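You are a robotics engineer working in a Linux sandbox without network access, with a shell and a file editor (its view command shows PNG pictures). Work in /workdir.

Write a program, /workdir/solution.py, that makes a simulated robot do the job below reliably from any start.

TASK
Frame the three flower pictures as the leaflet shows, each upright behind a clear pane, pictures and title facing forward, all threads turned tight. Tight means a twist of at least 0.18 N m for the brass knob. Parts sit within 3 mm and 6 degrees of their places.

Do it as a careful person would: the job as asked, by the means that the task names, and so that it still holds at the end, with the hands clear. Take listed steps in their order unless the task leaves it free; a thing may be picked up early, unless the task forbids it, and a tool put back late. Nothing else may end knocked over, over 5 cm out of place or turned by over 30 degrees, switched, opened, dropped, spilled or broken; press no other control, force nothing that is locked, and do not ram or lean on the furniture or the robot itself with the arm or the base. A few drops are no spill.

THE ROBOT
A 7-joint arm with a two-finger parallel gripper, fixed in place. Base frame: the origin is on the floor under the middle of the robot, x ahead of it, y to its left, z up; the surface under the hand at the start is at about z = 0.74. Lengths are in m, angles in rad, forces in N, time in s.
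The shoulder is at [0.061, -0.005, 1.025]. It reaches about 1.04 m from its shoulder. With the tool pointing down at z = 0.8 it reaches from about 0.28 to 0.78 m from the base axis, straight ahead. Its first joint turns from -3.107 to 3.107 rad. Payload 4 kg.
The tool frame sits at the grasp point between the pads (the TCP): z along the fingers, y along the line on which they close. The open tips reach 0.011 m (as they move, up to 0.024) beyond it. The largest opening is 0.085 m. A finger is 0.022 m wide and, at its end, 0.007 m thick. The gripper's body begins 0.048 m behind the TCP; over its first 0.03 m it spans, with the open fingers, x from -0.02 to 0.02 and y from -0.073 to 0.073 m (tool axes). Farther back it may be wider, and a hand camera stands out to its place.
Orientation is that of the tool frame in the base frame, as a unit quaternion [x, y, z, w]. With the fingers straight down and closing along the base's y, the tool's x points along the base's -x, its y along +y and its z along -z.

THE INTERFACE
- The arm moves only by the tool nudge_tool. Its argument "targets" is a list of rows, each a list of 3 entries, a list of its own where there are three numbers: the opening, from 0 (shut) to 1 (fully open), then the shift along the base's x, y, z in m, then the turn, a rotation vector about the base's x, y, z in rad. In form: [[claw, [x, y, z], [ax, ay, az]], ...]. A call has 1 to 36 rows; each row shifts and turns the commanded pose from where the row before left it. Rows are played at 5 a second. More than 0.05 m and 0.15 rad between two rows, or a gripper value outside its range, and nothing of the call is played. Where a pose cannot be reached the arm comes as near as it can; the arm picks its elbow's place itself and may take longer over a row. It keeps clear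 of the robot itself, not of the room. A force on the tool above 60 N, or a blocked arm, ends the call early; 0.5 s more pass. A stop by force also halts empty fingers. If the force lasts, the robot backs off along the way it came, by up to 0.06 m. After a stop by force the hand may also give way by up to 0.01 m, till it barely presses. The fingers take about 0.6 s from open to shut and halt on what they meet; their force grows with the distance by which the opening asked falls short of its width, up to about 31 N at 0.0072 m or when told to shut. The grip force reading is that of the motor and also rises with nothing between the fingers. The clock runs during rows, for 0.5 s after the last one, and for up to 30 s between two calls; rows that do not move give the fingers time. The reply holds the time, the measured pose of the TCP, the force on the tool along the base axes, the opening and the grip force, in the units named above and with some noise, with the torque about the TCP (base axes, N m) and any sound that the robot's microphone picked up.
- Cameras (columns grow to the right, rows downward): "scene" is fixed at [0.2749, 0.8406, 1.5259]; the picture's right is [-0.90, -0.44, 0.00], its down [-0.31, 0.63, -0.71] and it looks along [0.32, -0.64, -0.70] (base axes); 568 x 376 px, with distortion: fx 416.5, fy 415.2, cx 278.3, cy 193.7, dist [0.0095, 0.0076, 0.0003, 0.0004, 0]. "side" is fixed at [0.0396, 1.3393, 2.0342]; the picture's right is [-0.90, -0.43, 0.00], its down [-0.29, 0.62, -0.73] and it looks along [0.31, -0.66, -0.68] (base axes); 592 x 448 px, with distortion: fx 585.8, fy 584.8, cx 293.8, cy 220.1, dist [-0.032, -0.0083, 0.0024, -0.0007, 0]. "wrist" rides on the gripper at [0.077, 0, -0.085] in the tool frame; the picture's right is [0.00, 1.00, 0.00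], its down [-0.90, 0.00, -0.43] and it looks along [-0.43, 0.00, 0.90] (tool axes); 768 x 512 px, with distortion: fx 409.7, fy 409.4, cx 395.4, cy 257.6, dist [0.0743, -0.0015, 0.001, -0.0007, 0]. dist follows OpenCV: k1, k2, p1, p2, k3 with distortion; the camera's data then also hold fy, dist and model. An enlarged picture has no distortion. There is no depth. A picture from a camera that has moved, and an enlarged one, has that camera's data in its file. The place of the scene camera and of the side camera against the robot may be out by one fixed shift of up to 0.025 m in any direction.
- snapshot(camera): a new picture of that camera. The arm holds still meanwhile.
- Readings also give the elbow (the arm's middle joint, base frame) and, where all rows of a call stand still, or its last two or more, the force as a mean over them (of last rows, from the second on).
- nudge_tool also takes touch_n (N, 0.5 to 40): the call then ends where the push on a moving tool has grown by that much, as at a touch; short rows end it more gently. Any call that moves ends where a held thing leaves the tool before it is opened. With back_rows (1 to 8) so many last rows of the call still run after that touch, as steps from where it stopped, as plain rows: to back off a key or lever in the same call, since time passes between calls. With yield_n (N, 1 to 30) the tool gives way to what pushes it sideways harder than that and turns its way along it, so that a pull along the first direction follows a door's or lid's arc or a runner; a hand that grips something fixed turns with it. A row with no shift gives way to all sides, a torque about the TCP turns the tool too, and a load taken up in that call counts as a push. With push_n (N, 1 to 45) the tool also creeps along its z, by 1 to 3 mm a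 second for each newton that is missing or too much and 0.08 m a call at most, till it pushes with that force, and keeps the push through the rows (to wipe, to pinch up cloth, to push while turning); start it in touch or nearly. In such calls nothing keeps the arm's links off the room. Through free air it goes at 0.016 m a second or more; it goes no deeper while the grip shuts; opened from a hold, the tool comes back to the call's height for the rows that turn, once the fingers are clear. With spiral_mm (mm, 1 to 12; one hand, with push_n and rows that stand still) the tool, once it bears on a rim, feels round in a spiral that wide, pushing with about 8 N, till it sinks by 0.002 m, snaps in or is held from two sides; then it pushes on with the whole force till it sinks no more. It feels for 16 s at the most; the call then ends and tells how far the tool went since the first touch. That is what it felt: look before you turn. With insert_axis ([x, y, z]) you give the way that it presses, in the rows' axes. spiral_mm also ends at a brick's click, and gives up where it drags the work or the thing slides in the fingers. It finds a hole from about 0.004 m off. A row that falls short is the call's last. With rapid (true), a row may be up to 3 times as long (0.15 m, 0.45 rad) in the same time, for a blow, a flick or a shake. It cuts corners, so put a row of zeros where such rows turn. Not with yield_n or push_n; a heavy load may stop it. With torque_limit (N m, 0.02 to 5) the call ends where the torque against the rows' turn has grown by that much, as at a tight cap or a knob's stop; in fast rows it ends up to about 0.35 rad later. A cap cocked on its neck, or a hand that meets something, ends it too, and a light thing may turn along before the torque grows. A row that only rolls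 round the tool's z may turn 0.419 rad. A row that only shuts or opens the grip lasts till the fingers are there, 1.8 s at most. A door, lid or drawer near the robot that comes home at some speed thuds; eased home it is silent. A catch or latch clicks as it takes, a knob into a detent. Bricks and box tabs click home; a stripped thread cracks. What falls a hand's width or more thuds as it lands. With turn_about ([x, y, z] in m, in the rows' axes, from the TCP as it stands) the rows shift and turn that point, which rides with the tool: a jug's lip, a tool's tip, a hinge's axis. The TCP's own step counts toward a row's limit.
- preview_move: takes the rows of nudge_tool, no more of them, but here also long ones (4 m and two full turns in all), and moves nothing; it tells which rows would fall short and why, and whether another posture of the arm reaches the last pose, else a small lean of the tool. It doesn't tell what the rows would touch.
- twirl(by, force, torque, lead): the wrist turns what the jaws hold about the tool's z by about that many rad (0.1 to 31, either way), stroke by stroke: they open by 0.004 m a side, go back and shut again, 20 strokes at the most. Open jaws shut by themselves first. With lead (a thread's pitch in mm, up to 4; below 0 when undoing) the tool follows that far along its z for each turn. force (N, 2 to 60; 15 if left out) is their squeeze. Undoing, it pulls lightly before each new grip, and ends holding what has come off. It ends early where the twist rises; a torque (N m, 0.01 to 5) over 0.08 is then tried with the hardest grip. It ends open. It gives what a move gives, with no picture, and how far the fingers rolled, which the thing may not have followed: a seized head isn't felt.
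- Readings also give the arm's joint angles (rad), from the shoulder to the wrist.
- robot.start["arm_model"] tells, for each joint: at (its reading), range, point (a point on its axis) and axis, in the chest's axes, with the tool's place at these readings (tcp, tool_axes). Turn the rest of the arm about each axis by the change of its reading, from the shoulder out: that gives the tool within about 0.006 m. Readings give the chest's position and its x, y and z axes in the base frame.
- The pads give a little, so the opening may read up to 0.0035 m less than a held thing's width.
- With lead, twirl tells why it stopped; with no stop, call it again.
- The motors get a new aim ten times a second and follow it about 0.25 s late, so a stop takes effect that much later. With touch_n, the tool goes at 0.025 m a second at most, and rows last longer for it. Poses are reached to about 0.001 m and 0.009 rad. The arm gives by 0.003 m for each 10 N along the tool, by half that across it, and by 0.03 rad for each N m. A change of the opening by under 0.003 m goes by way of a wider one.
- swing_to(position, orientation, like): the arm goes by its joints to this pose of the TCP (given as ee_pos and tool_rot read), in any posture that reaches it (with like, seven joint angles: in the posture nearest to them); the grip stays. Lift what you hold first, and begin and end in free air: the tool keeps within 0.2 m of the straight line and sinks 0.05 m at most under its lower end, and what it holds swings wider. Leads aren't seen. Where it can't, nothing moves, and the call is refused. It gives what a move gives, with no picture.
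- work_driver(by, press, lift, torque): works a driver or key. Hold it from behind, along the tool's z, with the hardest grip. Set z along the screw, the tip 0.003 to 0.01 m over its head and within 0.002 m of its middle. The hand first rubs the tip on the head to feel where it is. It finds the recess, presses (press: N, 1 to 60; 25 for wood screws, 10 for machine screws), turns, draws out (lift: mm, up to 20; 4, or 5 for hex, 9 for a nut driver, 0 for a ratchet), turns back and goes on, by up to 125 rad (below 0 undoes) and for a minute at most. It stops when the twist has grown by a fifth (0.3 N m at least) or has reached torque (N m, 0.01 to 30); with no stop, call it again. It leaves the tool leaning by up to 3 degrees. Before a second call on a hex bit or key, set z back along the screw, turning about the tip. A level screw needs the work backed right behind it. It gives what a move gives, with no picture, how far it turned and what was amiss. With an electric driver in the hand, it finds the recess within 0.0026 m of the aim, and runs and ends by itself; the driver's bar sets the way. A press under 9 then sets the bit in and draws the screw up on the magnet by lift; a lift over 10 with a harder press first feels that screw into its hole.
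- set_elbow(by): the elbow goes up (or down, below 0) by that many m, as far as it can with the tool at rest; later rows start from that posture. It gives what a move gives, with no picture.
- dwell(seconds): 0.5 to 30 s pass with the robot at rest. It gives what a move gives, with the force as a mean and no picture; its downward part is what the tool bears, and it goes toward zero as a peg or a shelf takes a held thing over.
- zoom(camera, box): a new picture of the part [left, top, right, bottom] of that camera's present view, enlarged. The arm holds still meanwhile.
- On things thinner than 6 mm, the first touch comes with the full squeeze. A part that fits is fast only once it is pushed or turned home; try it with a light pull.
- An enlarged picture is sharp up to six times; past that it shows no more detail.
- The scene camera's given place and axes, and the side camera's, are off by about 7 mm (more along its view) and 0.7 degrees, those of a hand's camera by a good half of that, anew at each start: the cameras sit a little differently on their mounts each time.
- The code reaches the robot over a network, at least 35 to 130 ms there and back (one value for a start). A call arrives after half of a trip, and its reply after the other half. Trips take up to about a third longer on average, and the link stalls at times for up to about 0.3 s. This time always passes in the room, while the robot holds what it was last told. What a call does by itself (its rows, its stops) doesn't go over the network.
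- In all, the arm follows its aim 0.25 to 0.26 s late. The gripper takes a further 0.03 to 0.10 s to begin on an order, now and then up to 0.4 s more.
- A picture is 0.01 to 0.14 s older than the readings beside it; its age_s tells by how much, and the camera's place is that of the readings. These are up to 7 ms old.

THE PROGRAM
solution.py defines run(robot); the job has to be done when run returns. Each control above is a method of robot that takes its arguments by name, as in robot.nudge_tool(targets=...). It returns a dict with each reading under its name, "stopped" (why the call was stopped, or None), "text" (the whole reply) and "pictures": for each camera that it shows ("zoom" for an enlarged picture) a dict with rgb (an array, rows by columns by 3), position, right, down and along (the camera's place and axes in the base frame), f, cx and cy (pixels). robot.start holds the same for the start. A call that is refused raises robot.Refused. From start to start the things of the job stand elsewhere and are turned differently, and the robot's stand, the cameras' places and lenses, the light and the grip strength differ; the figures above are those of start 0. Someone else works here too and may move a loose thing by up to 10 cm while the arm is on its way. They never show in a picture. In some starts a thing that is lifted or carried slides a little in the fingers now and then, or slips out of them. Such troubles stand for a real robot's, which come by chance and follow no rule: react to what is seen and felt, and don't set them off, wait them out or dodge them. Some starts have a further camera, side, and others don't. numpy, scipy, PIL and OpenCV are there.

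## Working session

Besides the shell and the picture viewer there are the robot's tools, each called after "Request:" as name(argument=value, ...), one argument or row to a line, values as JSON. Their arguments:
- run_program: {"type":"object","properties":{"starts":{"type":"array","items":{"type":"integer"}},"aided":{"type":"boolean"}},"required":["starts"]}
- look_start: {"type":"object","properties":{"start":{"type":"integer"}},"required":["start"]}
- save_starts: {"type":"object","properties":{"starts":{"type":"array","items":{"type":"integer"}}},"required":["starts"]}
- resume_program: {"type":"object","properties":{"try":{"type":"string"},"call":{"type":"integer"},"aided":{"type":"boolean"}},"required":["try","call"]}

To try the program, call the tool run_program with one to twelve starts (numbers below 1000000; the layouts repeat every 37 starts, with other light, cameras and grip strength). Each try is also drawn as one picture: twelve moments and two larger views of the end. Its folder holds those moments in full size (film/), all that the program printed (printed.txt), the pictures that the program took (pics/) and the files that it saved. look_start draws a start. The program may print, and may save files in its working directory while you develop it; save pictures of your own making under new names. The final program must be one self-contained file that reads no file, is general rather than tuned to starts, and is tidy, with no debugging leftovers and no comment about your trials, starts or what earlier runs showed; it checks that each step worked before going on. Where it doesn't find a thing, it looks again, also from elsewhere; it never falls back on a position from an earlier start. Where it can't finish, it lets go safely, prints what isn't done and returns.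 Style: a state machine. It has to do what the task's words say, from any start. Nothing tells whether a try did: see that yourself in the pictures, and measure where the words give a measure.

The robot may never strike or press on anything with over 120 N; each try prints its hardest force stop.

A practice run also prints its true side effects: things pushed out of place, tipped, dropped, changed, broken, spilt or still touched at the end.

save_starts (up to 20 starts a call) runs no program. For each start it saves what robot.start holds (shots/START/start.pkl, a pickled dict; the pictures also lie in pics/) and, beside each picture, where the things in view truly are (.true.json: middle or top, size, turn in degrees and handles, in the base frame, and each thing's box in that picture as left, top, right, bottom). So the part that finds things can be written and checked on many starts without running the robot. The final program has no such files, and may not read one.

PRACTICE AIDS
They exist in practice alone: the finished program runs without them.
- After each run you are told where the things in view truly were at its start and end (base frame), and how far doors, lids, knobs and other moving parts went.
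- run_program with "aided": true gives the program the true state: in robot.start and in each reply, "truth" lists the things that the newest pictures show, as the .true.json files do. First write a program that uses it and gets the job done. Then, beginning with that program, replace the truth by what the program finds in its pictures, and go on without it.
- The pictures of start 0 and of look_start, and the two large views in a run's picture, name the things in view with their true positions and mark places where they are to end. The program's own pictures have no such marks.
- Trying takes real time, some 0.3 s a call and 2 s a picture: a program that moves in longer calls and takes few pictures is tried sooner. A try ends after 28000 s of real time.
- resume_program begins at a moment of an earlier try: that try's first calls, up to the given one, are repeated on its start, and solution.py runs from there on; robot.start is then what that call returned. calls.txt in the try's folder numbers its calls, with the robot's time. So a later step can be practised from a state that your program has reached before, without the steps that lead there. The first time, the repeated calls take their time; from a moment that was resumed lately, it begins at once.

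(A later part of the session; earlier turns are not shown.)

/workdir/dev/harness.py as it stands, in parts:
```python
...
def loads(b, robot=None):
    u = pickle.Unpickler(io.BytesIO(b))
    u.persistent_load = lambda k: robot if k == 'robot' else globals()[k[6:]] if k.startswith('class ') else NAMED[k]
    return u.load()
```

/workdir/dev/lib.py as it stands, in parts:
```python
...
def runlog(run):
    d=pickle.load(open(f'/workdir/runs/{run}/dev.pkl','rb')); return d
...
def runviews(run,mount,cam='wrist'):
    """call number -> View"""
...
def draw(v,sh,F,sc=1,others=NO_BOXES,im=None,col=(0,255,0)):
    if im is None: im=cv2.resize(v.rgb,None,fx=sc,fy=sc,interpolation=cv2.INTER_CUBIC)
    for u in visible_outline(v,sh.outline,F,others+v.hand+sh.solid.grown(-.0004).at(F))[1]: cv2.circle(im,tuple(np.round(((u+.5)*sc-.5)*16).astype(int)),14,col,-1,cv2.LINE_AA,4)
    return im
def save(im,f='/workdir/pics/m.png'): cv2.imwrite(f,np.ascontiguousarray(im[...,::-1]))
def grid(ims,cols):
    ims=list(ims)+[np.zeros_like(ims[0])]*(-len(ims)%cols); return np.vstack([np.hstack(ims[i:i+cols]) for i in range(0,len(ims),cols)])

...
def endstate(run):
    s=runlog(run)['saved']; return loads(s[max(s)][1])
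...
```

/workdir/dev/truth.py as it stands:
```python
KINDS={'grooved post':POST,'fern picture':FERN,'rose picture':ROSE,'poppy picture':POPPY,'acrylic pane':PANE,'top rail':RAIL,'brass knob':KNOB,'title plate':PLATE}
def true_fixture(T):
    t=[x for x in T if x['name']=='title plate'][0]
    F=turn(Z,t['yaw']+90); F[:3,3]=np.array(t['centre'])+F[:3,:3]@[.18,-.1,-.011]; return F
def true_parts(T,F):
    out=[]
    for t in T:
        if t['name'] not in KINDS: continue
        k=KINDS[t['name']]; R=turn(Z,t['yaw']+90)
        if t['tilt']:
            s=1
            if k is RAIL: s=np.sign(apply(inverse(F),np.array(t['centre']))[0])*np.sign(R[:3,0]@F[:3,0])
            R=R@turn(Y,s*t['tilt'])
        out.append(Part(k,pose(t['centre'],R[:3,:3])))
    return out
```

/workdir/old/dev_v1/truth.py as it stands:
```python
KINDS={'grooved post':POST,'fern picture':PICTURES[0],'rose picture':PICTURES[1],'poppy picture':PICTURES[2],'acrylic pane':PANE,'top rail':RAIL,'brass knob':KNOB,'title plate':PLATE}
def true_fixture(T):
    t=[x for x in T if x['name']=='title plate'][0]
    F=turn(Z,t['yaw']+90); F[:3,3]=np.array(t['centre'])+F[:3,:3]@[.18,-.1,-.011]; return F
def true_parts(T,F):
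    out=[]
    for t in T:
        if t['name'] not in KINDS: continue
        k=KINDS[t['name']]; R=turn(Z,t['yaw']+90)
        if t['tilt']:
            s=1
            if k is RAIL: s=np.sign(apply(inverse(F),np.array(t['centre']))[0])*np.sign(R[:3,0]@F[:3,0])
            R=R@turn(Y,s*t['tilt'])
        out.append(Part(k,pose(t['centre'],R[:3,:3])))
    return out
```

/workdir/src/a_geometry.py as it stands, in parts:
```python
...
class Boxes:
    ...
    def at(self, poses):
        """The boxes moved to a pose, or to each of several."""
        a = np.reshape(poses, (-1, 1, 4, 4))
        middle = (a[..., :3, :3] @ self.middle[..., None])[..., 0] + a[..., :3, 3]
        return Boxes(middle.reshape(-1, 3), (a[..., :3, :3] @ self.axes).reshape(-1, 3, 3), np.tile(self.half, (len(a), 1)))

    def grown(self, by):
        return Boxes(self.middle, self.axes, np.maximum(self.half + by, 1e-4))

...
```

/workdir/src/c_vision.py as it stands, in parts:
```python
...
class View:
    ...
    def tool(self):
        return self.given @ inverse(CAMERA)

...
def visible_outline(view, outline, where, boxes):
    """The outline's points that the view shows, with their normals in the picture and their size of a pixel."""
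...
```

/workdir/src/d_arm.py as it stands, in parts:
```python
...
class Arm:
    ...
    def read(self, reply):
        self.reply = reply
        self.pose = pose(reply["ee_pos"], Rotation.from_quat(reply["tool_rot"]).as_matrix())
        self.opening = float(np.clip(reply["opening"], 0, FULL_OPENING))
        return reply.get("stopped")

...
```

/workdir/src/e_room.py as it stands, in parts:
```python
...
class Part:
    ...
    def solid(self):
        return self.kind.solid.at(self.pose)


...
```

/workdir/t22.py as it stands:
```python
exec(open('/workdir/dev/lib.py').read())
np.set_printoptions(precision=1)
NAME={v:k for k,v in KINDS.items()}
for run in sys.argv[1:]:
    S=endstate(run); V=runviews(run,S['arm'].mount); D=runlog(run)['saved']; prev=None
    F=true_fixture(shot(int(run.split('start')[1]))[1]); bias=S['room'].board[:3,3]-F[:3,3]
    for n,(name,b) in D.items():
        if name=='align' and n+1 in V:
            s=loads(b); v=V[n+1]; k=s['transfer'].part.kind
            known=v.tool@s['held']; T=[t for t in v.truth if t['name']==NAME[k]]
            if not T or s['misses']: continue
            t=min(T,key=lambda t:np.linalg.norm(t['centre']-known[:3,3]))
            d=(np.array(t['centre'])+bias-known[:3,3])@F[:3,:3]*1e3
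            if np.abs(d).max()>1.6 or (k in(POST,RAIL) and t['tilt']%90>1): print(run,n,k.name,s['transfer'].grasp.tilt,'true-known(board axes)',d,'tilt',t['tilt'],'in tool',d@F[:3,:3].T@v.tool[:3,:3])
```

```bash
cd /workdir; for s in 1 2 5; do echo == $s; grep -n "plan.*knob\|FWD\|BACK\|TWIRL\|idle\|gripped\|down\|pull\|SOUND\|inspect" runs/018_start$s/notes.txt | awk '/plan.*knob/{p=1} p' | cut -d: -f2- | sed 's/the commanded pose is now the measured one//' | cut -c1-420; done
```

```text
== 1
#213 t424 plan  knob [-0.146 -0.155  0.015] to [-0.     0.144  0.163] tilt 0 cost 0.000 fall 0.000 0.016
#221 t439 gripped 0.026 42.500 [0.4 -0.3 0.3 | -1 -2 7] [-0.5, 0.0, 0.0]
#230 t455    down 2.339 2.346 5.476 [ 0.388 -0.161 -0.274] [-2.5, 0.3, -0.2] [-0.05, 0.06, 0.02] 0.026 5.400 None
#231 t456 pull True [-0.0 0.1 0.0 | -1 4 0] [-1.2, -1.1, 0.4]
#236 t468    down 3.852 3.851 4.864 [-0.725 -1.398  0.711] [-0.1, 2.2, -0.1] [0.09, -0.02, 0.02] 0.025 8.400 None
#241 t479    down 3.910 3.916 4.241 [-0.006 -0.274  0.379] [-1.2, 0.5, -1.1] [0.05, 0.04, 0.04] 0.026 5.200 None
#246 t490    down 3.870 3.871 3.625 [ 0.196 -0.406  0.464] [-0.7, -0.1, 1.8] [0.04, 0.03, -0.02] 0.026 8.400 None
#251 t502    down 3.973 3.973 2.993 [ 0.013 -0.317 -0.47 ] [0.3, 0.5, 0.0] [0.09, 0.0, -0.06] 0.026 8.600 None
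#256 t513    down 3.838 3.844 2.382 [ 0.041 -0.687  0.814] [-3.2, -2.2, -0.8] [-0.07, 0.08, -0.03] 0.026 9.100 None
#261 t524    down 3.960 3.965 1.752 [-0.355 -1.47   1.18 ] [4.8, 1.8, 1.2] [0.05, -0.06, -0.01] 0.026 7.400 None
#266 t535    down 3.878 3.882 1.135 [ 0.337 -0.444  0.755] [1.0, 2.5, -0.2] [0.02, -0.07, 0.04] 0.026 5.300 None
#271 t547    down 3.929 3.937 0.509 [-0.321 -0.89   0.125] [-1.7, 2.0, -0.3] [0.1, 0.06, 0.02] 0.026 8.600 None
#276 t558    down 3.918 3.921 -0.114 [-0.065 -1.518  0.616] [3.5, 2.2, -0.3] [0.01, -0.11, 0.01] 0.026 8.600 None
#281 t568    down 3.924 1.065 -0.284 [2.137 0.682 0.149] [-0.2, -0.9, -1.5] [-0.05, -0.02, -0.04] 0.025 8.300 stopped in row 4: the torque grew by the amount asked; 
#288 t576 idle [-0.005  0.002  0.018]
#292 t580 gripped [-0.003 -0.01  -0.007]
#303 t590 FWD 0.04:0.14 0.08:0.16 0.12:0.18 0.15:0.20 0.20:0.24 0.23:0.30 0.28:0.36 rest [-0.028  0.01   0.07 ] [0.6, 1.5, 0.1] 42.600 [ 0.026 -0.569 -0.154]
#312 t598 idle [ 0.015  0.007 -0.01 ]
#316 t603 gripped [ 0.08  -0.03   0.017]
#342 t624 BACK -0.03:-0.21 -0.07:-0.17 -0.11:-0.24 -0.15:-0.19 -0.19:-0.21 -0.23:-0.19 -0.27:-0.17 -0.31:-0.12 -0.35:-0.11 -0.39:-0.13 -0.43:-0.09 -0.48:-0.07 -0.52:-0.06 -0.55:-0.05 -0.59:-0.08 -0.63:-0.09 -0.68:-0.04 -0.72:-0.06 -0.76:-0.02 -0.79:-0.04 -0.83:-0.05 -0.88:-0.03 rest [-0.007 -0.01  -0.028] [0.9, 3.1, 0.6] 43.000 [0.123 0.081 1.348]
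#349 t631 idle [ 0.01   0.005 -0.002]
#353 t636 gripped [ 0.013 -0.017  0.   ]
#354 t648 TWIRL 12.200 [-0.069  0.138  0.244]  | fingers rolled: 0.367 | strokes: 2 | stopped: the twist at the wrist rose to the torque asked for
#361 t655 idle [ 0.005 -0.007  0.018]
#365 t660 gripped [-0.023 -0.007 -0.007]
#373 t667 FWD2 0.03:0.17 0.07:0.23 0.11:0.31 0.15:0.34 rest [-0.135  0.035  0.138] [-0.2, 0.4, 3.7] 42.700 [-0.805  0.335 -0.45 ]
#376 t670 == inspect real 1033
#384 t688 inspect title plate 0.000 [0.0 -0.0 -0.0 | -0 0 -0]
#384 t688 inspect poppy picture [0.0, 0.05, 0.99]
#384 t688 inspect rose picture [0.0, 0.0, 0.0]
#384 t688 inspect fern picture [0.0, 0.0, 0.0]
#384 t688 inspect top rail 0.835 [0.4 -0.8 -0.2 | -2 -3 -4]
#384 t688 inspect post 0.965 [0.7 -0.1 0.0 | 1 -0 4]
#384 t688 inspect knob 0.827 [-0.2 0.1 0.5 | 0 0 -0]
#384 t688 inspect post 0.881 [0.1 0.1 -0.1 | -0 0 -11]
#384 t688 inspect knob 0.755 [0.1 0.2 -0.5 | -0 0 0]
#384 t688 inspect post 0.899 [-0.4 -0.5 -0.3 | 3 -2 -8]
#384 t688 inspect post 0.548 [1.1 -0.7 0.5 | -1 1 -6]
== 2
#220 t482 plan  knob [-0.257  0.123  0.003] to [0.    0.144 0.163] tilt 5 cost 0.150 fall 0.000 0.016
#228 t493 gripped 0.026 27.800 [-0.2 -0.1 -1.5 | 0 -0 4] [-0.2, -0.5, -1.1]
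#237 t509    down 2.529 2.534 5.549 [-0.273 -0.279  0.13 ] [-0.1, 0.4, 0.0] [-0.01, 0.01, -0.01] 0.026 3.400 None
#238 t510 pull True [0.0 -0.1 0.3 | -0 -0 6] [-0.5, -0.6, -0.8]
#243 t522    down 4.046 4.054 4.905 [-0.281  0.101 -0.22 ] [0.3, -0.4, -0.2] [-0.03, 0.0, -0.03] 0.026 3.700 None
#248 t533    down 4.048 4.049 4.261 [-0.165  0.524  1.02 ] [-0.6, -0.1, -0.2] [-0.03, 0.03, 0.02] 0.026 2.500 None
#253 t543    down 4.058 1.536 4.017 [-0.387 -0.895 -0.267] [0.6, -0.5, 0.9] [-0.03, -0.01, 0.01] 0.025 2.100 stopped in row 5: the held thing left the tool; 
#260 t550 idle [ 0.    0.   -0.01]
#264 t555 gripped [-0.    -0.007  0.   ]
#292 t579 FWD 0.04:0.01 0.08:0.02 0.13:0.04 0.16:0.05 0.21:0.05 0.24:0.01 0.28:0.00 0.32:0.03 0.36:0.01 0.40:0.00 0.44:0.05 0.48:0.03 0.52:0.00 0.56:0.06 0.60:-0.04 0.64:0.02 0.68:-0.01 0.72:0.00 0.76:-0.02 0.80:0.05 0.84:0.01 0.88:0.04 0.92:0.01 0.96:0.03 rest [0.007 0.007 0.002] [-0.1, 0.1, -0.9] 27.500 [ 0.204 -0.106  0.143]
#301 t590 idle [-0.013 -0.013 -0.003]
#305 t594 gripped [ 0.013 -0.003 -0.007]
#331 t617 BACK -0.04:-0.04 -0.08:-0.02 -0.12:0.00 -0.16:-0.05 -0.20:-0.03 -0.24:0.03 -0.28:-0.02 -0.32:0.01 -0.36:-0.08 -0.40:-0.03 -0.44:-0.02 -0.48:-0.04 -0.52:-0.06 -0.56:0.00 -0.60:-0.04 -0.64:-0.05 -0.68:-0.01 -0.72:0.02 -0.76:-0.01 -0.80:0.00 -0.83:-0.01 -0.88:0.03 rest [-0.01  0.04 -0.03] [0.8, 0.0, 0.0] 27.500 [ 0.115  0.492 -0.245]
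#338 t624 idle [-0.007 -0.002  0.003]
#342 t628 gripped [ 0.01  -0.007  0.003]
#343 t637 TWIRL 8.600 [ 0.557 -0.238  0.774]  | fingers rolled: 3.002 | strokes: 2
#350 t646 idle [-0.003 -0.012 -0.005]
#354 t651 gripped [0.017 0.027 0.003]
#374 t668 FWD2 0.04:0.00 0.08:0.01 0.12:-0.01 0.16:0.00 0.20:0.01 0.24:0.04 0.28:0.00 0.32:0.02 0.36:0.03 0.40:0.04 0.44:0.02 0.48:0.02 0.52:0.00 0.55:0.06 0.60:-0.02 0.64:0.03 rest [0.013 0.015 0.013] [0.5, -0.3, 0.1] 27.500 [ 0.08  -0.772 -0.457]
#377 t671 == inspect real 1013
#385 t692 inspect title plate 0.000 [0.0 0.0 0.0 | 0 0 -0]
#385 t692 inspect poppy picture [0.0, 0.0, 0.99]
#385 t692 inspect rose picture [0.0, 0.0, 0.0]
#385 t692 inspect fern picture [0.0, 0.0, 0.0]
#385 t692 inspect post 0.863 [-0.5 0.3 0.3 | 0 0 -22]
#385 t692 inspect post 0.845 [-0.2 -0.0 0.4 | 0 -0 -0]
#385 t692 inspect post 0.789 [-0.2 0.1 -0.6 | 1 1 -6]
#385 t692 inspect knob 0.761 [-0.2 0.4 2.8 | -0 -0 0]
#385 t692 inspect knob 0.745 [-0.5 -0.2 -0.6 | 0 -0 -0]
#385 t692 inspect post 1.000 [-0.6 -0.8 0.5 | 0 -0 -4]
#385 t692 inspect top rail 0.803 [-0.5 0.3 0.4 | -1 0 4]
== 5
#172 t341 plan  knob [-0.198  0.011  0.015] to [-0.     0.144  0.163] tilt 20 cost 1.500 fall 0.000 0.016
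#180 t353 gripped 0.026 41.900 [0.2 0.4 -0.6 | 3 -2 -2] [-0.4, 0.1, -0.2]
#190 t369    down 2.269 2.275 6.652 [-0.17   0.432 -0.901] [-1.7, -3.6, 0.1] [-0.07, -0.05, 0.04] 0.027 9.300 None
#191 t370 pull True [-0.6 0.2 -0.1 | -2 6 -4] [-2.5, -2.6, 0.3]
#196 t384    down 4.053 4.058 6.007 [-0.246 -0.347 -0.054] [0.8, 1.9, -0.3] [-0.03, -0.12, 0.02] 0.028 11.100 None
#201 t397    down 4.074 4.081 5.359 [-0.714 -0.756  0.241] [-0.7, -0.7, -0.3] [0.01, -0.1, -0.03] 0.027 11.500 None
#206 t410    down 4.020 4.023 4.719 [-0.232 -1.224 -0.153] [0.9, 3.1, -0.1] [0.04, -0.1, 0.04] 0.028 11.000 None
#211 t425    down 4.079 4.083 4.070 [-0.195 -0.349 -0.028] [-1.0, 0.9, 0.3] [0.04, -0.08, 0.0] 0.027 11.200 None
#216 t439    down 4.028 4.035 3.429 [-0.151 -1.346  0.311] [2.3, 2.2, 0.1] [0.04, -0.16, -0.01] 0.028 11.900 None
#221 t452    down 3.993 3.997 2.793 [-0.083 -0.977  0.616] [-0.9, -0.6, -0.2] [-0.07, -0.1, -0.01] 0.027 10.700 None
#226 t465    down 4.009 4.014 2.155 [ 0.115 -0.796  0.179] [0.1, 3.4, 0.3] [0.14, -0.04, 0.0] 0.028 10.900 None
#231 t476    down 3.964 2.204 1.804 [-0.354 -0.013 -1.713] [-0.4, -0.3, 2.0] [-0.02, 0.02, -0.01] 0.026 8.400 stopped in row 7: the torque grew by the amount asked; 
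#238 t483 idle [ 0.     0.002 -0.005]
#242 t487 gripped [0.013 0.    0.013]
#270 t511 FWD 0.04:-0.03 0.08:0.00 0.12:0.04 0.16:-0.02 0.20:-0.01 0.24:0.02 0.28:-0.01 0.32:-0.02 0.36:0.02 0.40:0.01 0.44:0.02 0.48:-0.01 0.52:0.04 0.56:-0.01 0.60:0.01 0.64:-0.02 0.68:0.02 0.72:0.00 0.76:0.00 0.80:0.01 0.84:0.01 0.88:0.00 0.92:-0.01 0.95:-0.02 rest [ 0.05  -0.025 -0.   ] [-1.1, 0.4, 1.2] 41.300 [-0.546 -0.009  0.816]
#279 t521 idle [-0.015 -0.005 -0.005]
#283 t525 gripped [-0.05  -0.017 -0.01 ]
#309 t546 BACK -0.04:-0.04 -0.08:-0.01 -0.12:-0.05 -0.16:-0.04 -0.20:0.00 -0.25:0.07 -0.28:-0.01 -0.32:-0.06 -0.36:-0.01 -0.40:0.01 -0.44:0.01 -0.48:0.00 -0.52:-0.03 -0.56:-0.03 -0.60:0.02 -0.64:-0.02 -0.69:0.01 -0.72:0.02 -0.76:0.00 -0.80:0.00 -0.84:-0.02 -0.88:0.02 rest [-0.005 -0.02   0.005] [0.2, -0.1, -0.3] 41.900 [-0.072  0.031  0.298]
#316 t553 idle [0.    0.005 0.   ]
#320 t558 gripped [0.017 0.007 0.02 ]
#321 t569 TWIRL 11.800 [ 0.251 -0.231 -0.124]  | fingers rolled: 0.367 | strokes: 2 | stopped: the twist at the wrist rose to the torque asked for
#328 t576 idle [-0.005 -0.    -0.013]
#332 t580 gripped [-0.    -0.017  0.033]
#352 t597 FWD2 0.04:0.03 0.07:0.02 0.12:0.00 0.16:0.02 0.20:0.01 0.23:0.00 0.27:-0.04 0.32:0.00 0.35:-0.01 0.40:0.02 0.44:0.05 0.48:0.02 0.51:0.03 0.56:0.01 0.60:0.02 0.63:0.04 rest [0.028 0.025 0.035] [0.4, 1.6, 4.5] 41.700 [-0.24  -0.142 -0.726]
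#355 t599 == inspect real 989
#361 t611 inspect title plate 0.000 [-0.0 0.0 0.0 | -0 0 -0]
#361 t611 inspect rose picture [0.0, 0.0, 0.0]
#361 t611 inspect poppy picture [0.0, 0.23, 0.96]
#361 t611 inspect top rail 0.755 [0.9 -1.0 0.1 | -3 -1 -5]
#361 t611 inspect post 0.811 [0.3 -0.0 -0.3 | -1 -1 5]
#361 t611 inspect post 0.756 [-1.1 -0.6 0.5 | 0 -1 -3]
#361 t611 inspect knob 0.724 [-0.7 0.1 0.6 | -0 0 0]
#361 t611 inspect fern picture [0.0, 0.0, 0.0]
#361 t611 inspect post 0.856 [0.0 0.1 -0.7 | -1 2 6]
#361 t611 inspect post 1.000 [-0.5 -0.7 0.4 | 1 -0 -11]
#361 t611 inspect knob 0.762 [0.8 -0.1 0.3 | 0 0 0]
```

```bash
cd /workdir; python t22.py 018_start1 018_start2 018_start5 2>&1 | tail; grep -n "held\|plan\|SETB\|seen\|gripped" runs/018_start2/notes.txt | cut -d: -f2- | cut -c1-200 | head -50; ls runs/018_start2/pics | tail -5
```

```text
Traceback (most recent call last):
  File "/workdir/t22.py", line 10, in <module>
    known=v.tool@s['held']; T=[t for t in v.truth if t['name']==NAME[k]]
                                          ^^^^^^^
TypeError: 'NoneType' object is not iterable
#41 t98 plan  post [-0.153 -0.205  0.014] to [-0.     0.144  0.077] tilt 75 cost 1.100 fall 0.000 0.016
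#44 t121 seen 0.826 [-0.8 0.6 -0.0 | -0 0 5]
#49 t128 gripped 0.022 27.800 [-0.5 0.6 0.2 | -1 -1 4] [0.6, -0.6, 0.2]
#58 t149 held 0.916 [-0.2 0.1 -0.5 | -0 2 -1] end [-0.3 -0.1 -0.1 | -1 -2 0] 0.022
#66 t165 plan  post [-0.153 -0.375  0.011] to [-0.194  0.191  0.057] tilt 75 cost 1.615 fall 0.000 0.016
#69 t180 seen 0.373 [-0.9 2.5 0.0 | -0 -0 -4]
#69 t180 SETBACK in approach the post is not where it was
#71 t184 plan  post [-0.153 -0.316  0.014] to [-0.033  0.217  0.057] tilt 80 cost 1.701 fall 0.000 0.016
#74 t192 seen 0.861 [-0.9 1.4 0.0 | -0 -0 -0]
#79 t199 gripped 0.022 27.900 [-0.1 0.1 0.4 | 4 2 -1] [0.6, -1.1, 0.2]
#83 t209 held 0.754 [-0.3 -0.0 -0.3 | -0 0 -0] end [-0.3 -0.0 -0.2 | -0 -0 -0] 0.022
#89 t216 plan  post [-0.033  0.217  0.057] to [ 0.    -0.144  0.077] tilt 5 cost 0.200 fall 0.000 0.016
#93 t233 seen 0.948 [-0.9 -0.6 -0.0 | -0 -0 -6]
#98 t240 gripped 0.022 27.500 [0.4 -0.5 -1.0 | 1 -2 -11] [-0.8, -0.2, -0.4]
#102 t247 held 0.958 [0.2 0.2 -0.4 | -2 -4 0] end [-0.2 -0.4 0.4 | -2 4 -0] 0.022
#110 t262 plan  top rail [-0.135  0.004  0.007] to [0.    0.    0.141] tilt 55 cost 0.400 fall 0.000 0.016
#115 t279 seen 0.802 [0.3 0.0 -0.0 | 0 0 -6]
#120 t286 gripped 0.032 27.700 [0.0 -0.0 -0.3 | 6 4 -1] [0.1, -0.4, 0.0]
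#124 t293 held 0.654 [0.8 0.1 2.3 | -1 -4 1] end [0.1 2.2 -0.7 | -4 -0 -1] 0.032
#124 t293 held? 0.945 [5.2 0.1 9.2 | -1 -30 1] end [0.1 10.0 -1.2 | -30 0 -1]
#124 t293 SETBACK in align the top rail has slid too far in the fingers
#129 t300 held 0.710 [-0.9 0.1 -2.1 | -0 8 0] end [0.1 -2.1 0.6 | 8 -0 -1] 0.032
#129 t300 held? 0.967 [5.1 0.1 12.4 | -0 51 -0] end [0.1 14.0 -1.5 | 51 -0 -0]
#136 t310 plan  top rail [-0.125 -0.026  0.007] to [0.    0.    0.141] tilt 55 cost 0.760 fall 0.000 0.016
#139 t312 seen 0.265 [-0.6 -1.5 -0.0 | 0 -0 -4]
#139 t312 SETBACK in approach the top rail is not where it was
#148 t340 plan  top rail [-0.125 -0.05   0.007] to [0.    0.    0.141] tilt 55 cost 1.120 fall 0.000 0.016
#152 t353 seen 0.894 [0.5 0.2 -0.0 | 0 0 -2]
#157 t360 gripped 0.032 27.500 [0.5 -0.5 -0.3 | -3 2 -5] [-0.1, -1.1, 1.1]
#161 t367 held 0.982 [-0.3 0.1 0.2 | 0 -15 -0] end [0.1 -0.3 -1.4 | -15 -0 0] 0.032
#167 t392 held 0.991 [0.7 -0.1 -0.5 | 1 -7 -1] end [-0.2 -0.1 0.3 | -7 0 1] 0.032
#174 t405 SPIRAL 2 5 4.900 [-0.8  1.4  5.4] [87. -1. -4.] [0.3, -0.5, 0.7] [0.08, -0.04, 0.04]  | stopped in row 2: it sank and bears again, or is held from two sides; the commanded pose is now the me
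#176 t407 held 0.984 [0.1 0.1 -0.1 | -2 -20 1] end [0.2 -0.4 -1.2 | -20 -0 -2] 0.032
#183 t421 SPIRAL 3 5 6.300 [ 0.1 -2.   0.5] [14. -1. -2.] [-0.7, -0.1, 0.0] [0.18, -0.02, -0.01]  | stopped in row 2: it sank and bears again, or is held from two sides; the commanded pose is now the 
#185 t422 held 0.957 [0.2 0.1 -0.2 | -1 -17 1] end [0.2 -0.3 -0.9 | -17 -0 -2] 0.032
#192 t436 SPIRAL 3 8 5.400 [1.  2.3 0.4] [15.  0. -2.] [1.2, -1.6, 2.4] [-0.14, -0.03, 0.08]  | stopped in row 2: it sank and bears again, or is held from two sides; the commanded pose is now the meas
#194 t437 held 0.940 [0.2 0.1 -0.1 | -2 -23 1] end [0.2 -0.4 -1.4 | -23 -0 -2] 0.032
#201 t452 SPIRAL 2 8 6.300 [-1.2  0.   2.7] [49.  0. -0.] [0.8, 0.1, 0.6] [0.12, -0.02, -0.07]  | stopped in row 2: it sank and bears again, or is held from two sides; the commanded pose is now the me
#203 t454 held 0.897 [0.2 0.1 -0.2 | -3 -23 2] end [0.4 -0.4 -1.3 | -23 -0 -4] 0.032
#210 t464 held 0.966 [0.3 0.1 -0.2 | -3 -15 2] end [0.3 -0.3 -0.7 | -15 -0 -3] 0.032
#213 t467 SETBACK in verify the top rail is not where it was put
#220 t482 plan  knob [-0.257  0.123  0.003] to [0.    0.144 0.163] tilt 5 cost 0.150 fall 0.000 0.016
#223 t486 seen 0.857 [0.3 -0.3 0.0 | 0 0 -1]
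#228 t493 gripped 0.026 27.800 [-0.2 -0.1 -1.5 | 0 -0 4] [-0.2, -0.5, -1.1]
#232 t500 held 0.923 [-0.3 -0.0 -0.0 | 0 2 -0] end [-0.1 -0.2 0.0 | 2 -1 0] 0.026
#253 t543    down 4.058 1.536 4.017 [-0.387 -0.895 -0.267] [0.6, -0.5, 0.9] [-0.03, -0.01, 0.01] 0.025 2.100 stopped in row 5: the held thing left the tool; the commanded pose is now the measured one
#264 t555 gripped [-0.    -0.007  0.   ]
#305 t594 gripped [ 0.013 -0.003 -0.007]
#342 t628 gripped [ 0.01  -0.007  0.003]
#354 t651 gripped [0.017 0.027 0.003]
421_wrist.png
427_wrist.json
427_wrist.png
430_wrist.json
430_wrist.png
```

```bash
cd /workdir; python t22.py 014_start1 014_start5 014_start16 015_start1 015_start2 015_start5 015_start7 015_start11 015_start12 015_start16 015_start19 2>&1 | cut -c1-200
```

```text
014_start1 175 post 55 true-known(board axes) [ 0.   3.4 -0.3] tilt 176 in tool [1.6 0.  2.9]
014_start5 110 post 65 true-known(board axes) [-1.8  0.1 -0. ] tilt 0 in tool [-0.8 -0.1 -1.6]
014_start5 278 top rail -15 true-known(board axes) [-0.3  2.4  0.6] tilt 0 in tool [ 2.2 -0.3 -1.2]
014_start16 44 post 75 true-known(board axes) [-2.3  0.2  0.2] tilt 1 in tool [-0.4 -0.2 -2.3]
014_start16 64 post 75 true-known(board axes) [-1.9  0.2 -1.2] tilt 0 in tool [-1.6 -0.2 -1.6]
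014_start16 87 post 90 true-known(board axes) [-1.3  1.7 -1.1] tilt 0 in tool [-1.1 -0.3 -2.1]
015_start1 257 pane 15 true-known(board axes) [ 0.6  0.1 -6. ] tilt 1 in tool [-1.  -0.1  5.9]
015_start1 386 top rail 55 true-known(board axes) [ 0.3  3.5 -2.6] tilt 0 in tool [-0.1  0.3  4.4]
015_start2 38 post 75 true-known(board axes) [-2.2 -0.3 -0.3] tilt 0 in tool [-0.9  0.3 -2. ]
015_start2 85 post 75 true-known(board axes) [-2.  -0.7 -1.1] tilt 0 in tool [-1.6  0.7 -1.6]
015_start2 301 top rail 55 true-known(board axes) [-0.7 -3.7  1.3] tilt 0 in tool [-1.  -0.7 -3.7]
015_start5 333 top rail 55 true-known(board axes) [ 0.1 -3.8 -1.2] tilt 0 in tool [-3.1  0.1 -2.4]
015_start12 52 top rail inf true-known(board axes) [-0.6  0.5 -4. ] tilt 8 in tool [-2.4 -0.   3.3]
```

```bash
cd /workdir; cat > t25.py <<'E'
exec(open('/workdir/dev/lib.py').read())
run=sys.argv[1]; S=endstate(run); V=runviews(run,S['arm'].mount); D=runlog(run)['saved']; ims=[]
for n in map(int,sys.argv[2:]):
    s=loads(D[n-1][1]); v=V[n]; k=s['transfer'].part.kind; known=v.tool@s['held']
    px=visible_outline(v,k.outline,known,v.hand+k.solid.grown(-.0004).at(known))[1]
    a=draw(v,k,known,1); ims+= [v.rgb,a]
    top=px[px[:,1].argmin()].astype(int); x0,y0=np.clip(top[0]-96,0,768-192),max(0,top[1]-30)
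    ims+=[cv2.resize(v.rgb[y0:y0+128,x0:x0+192],None,fx=4,fy=4,interpolation=cv2.INTER_CUBIC),draw(v,k,known,4)[4*y0:4*y0+512,4*x0:4*x0+768]]
save(grid(ims,2))
E
python t25.py 018_start2 124
```

```text
(no output)
```

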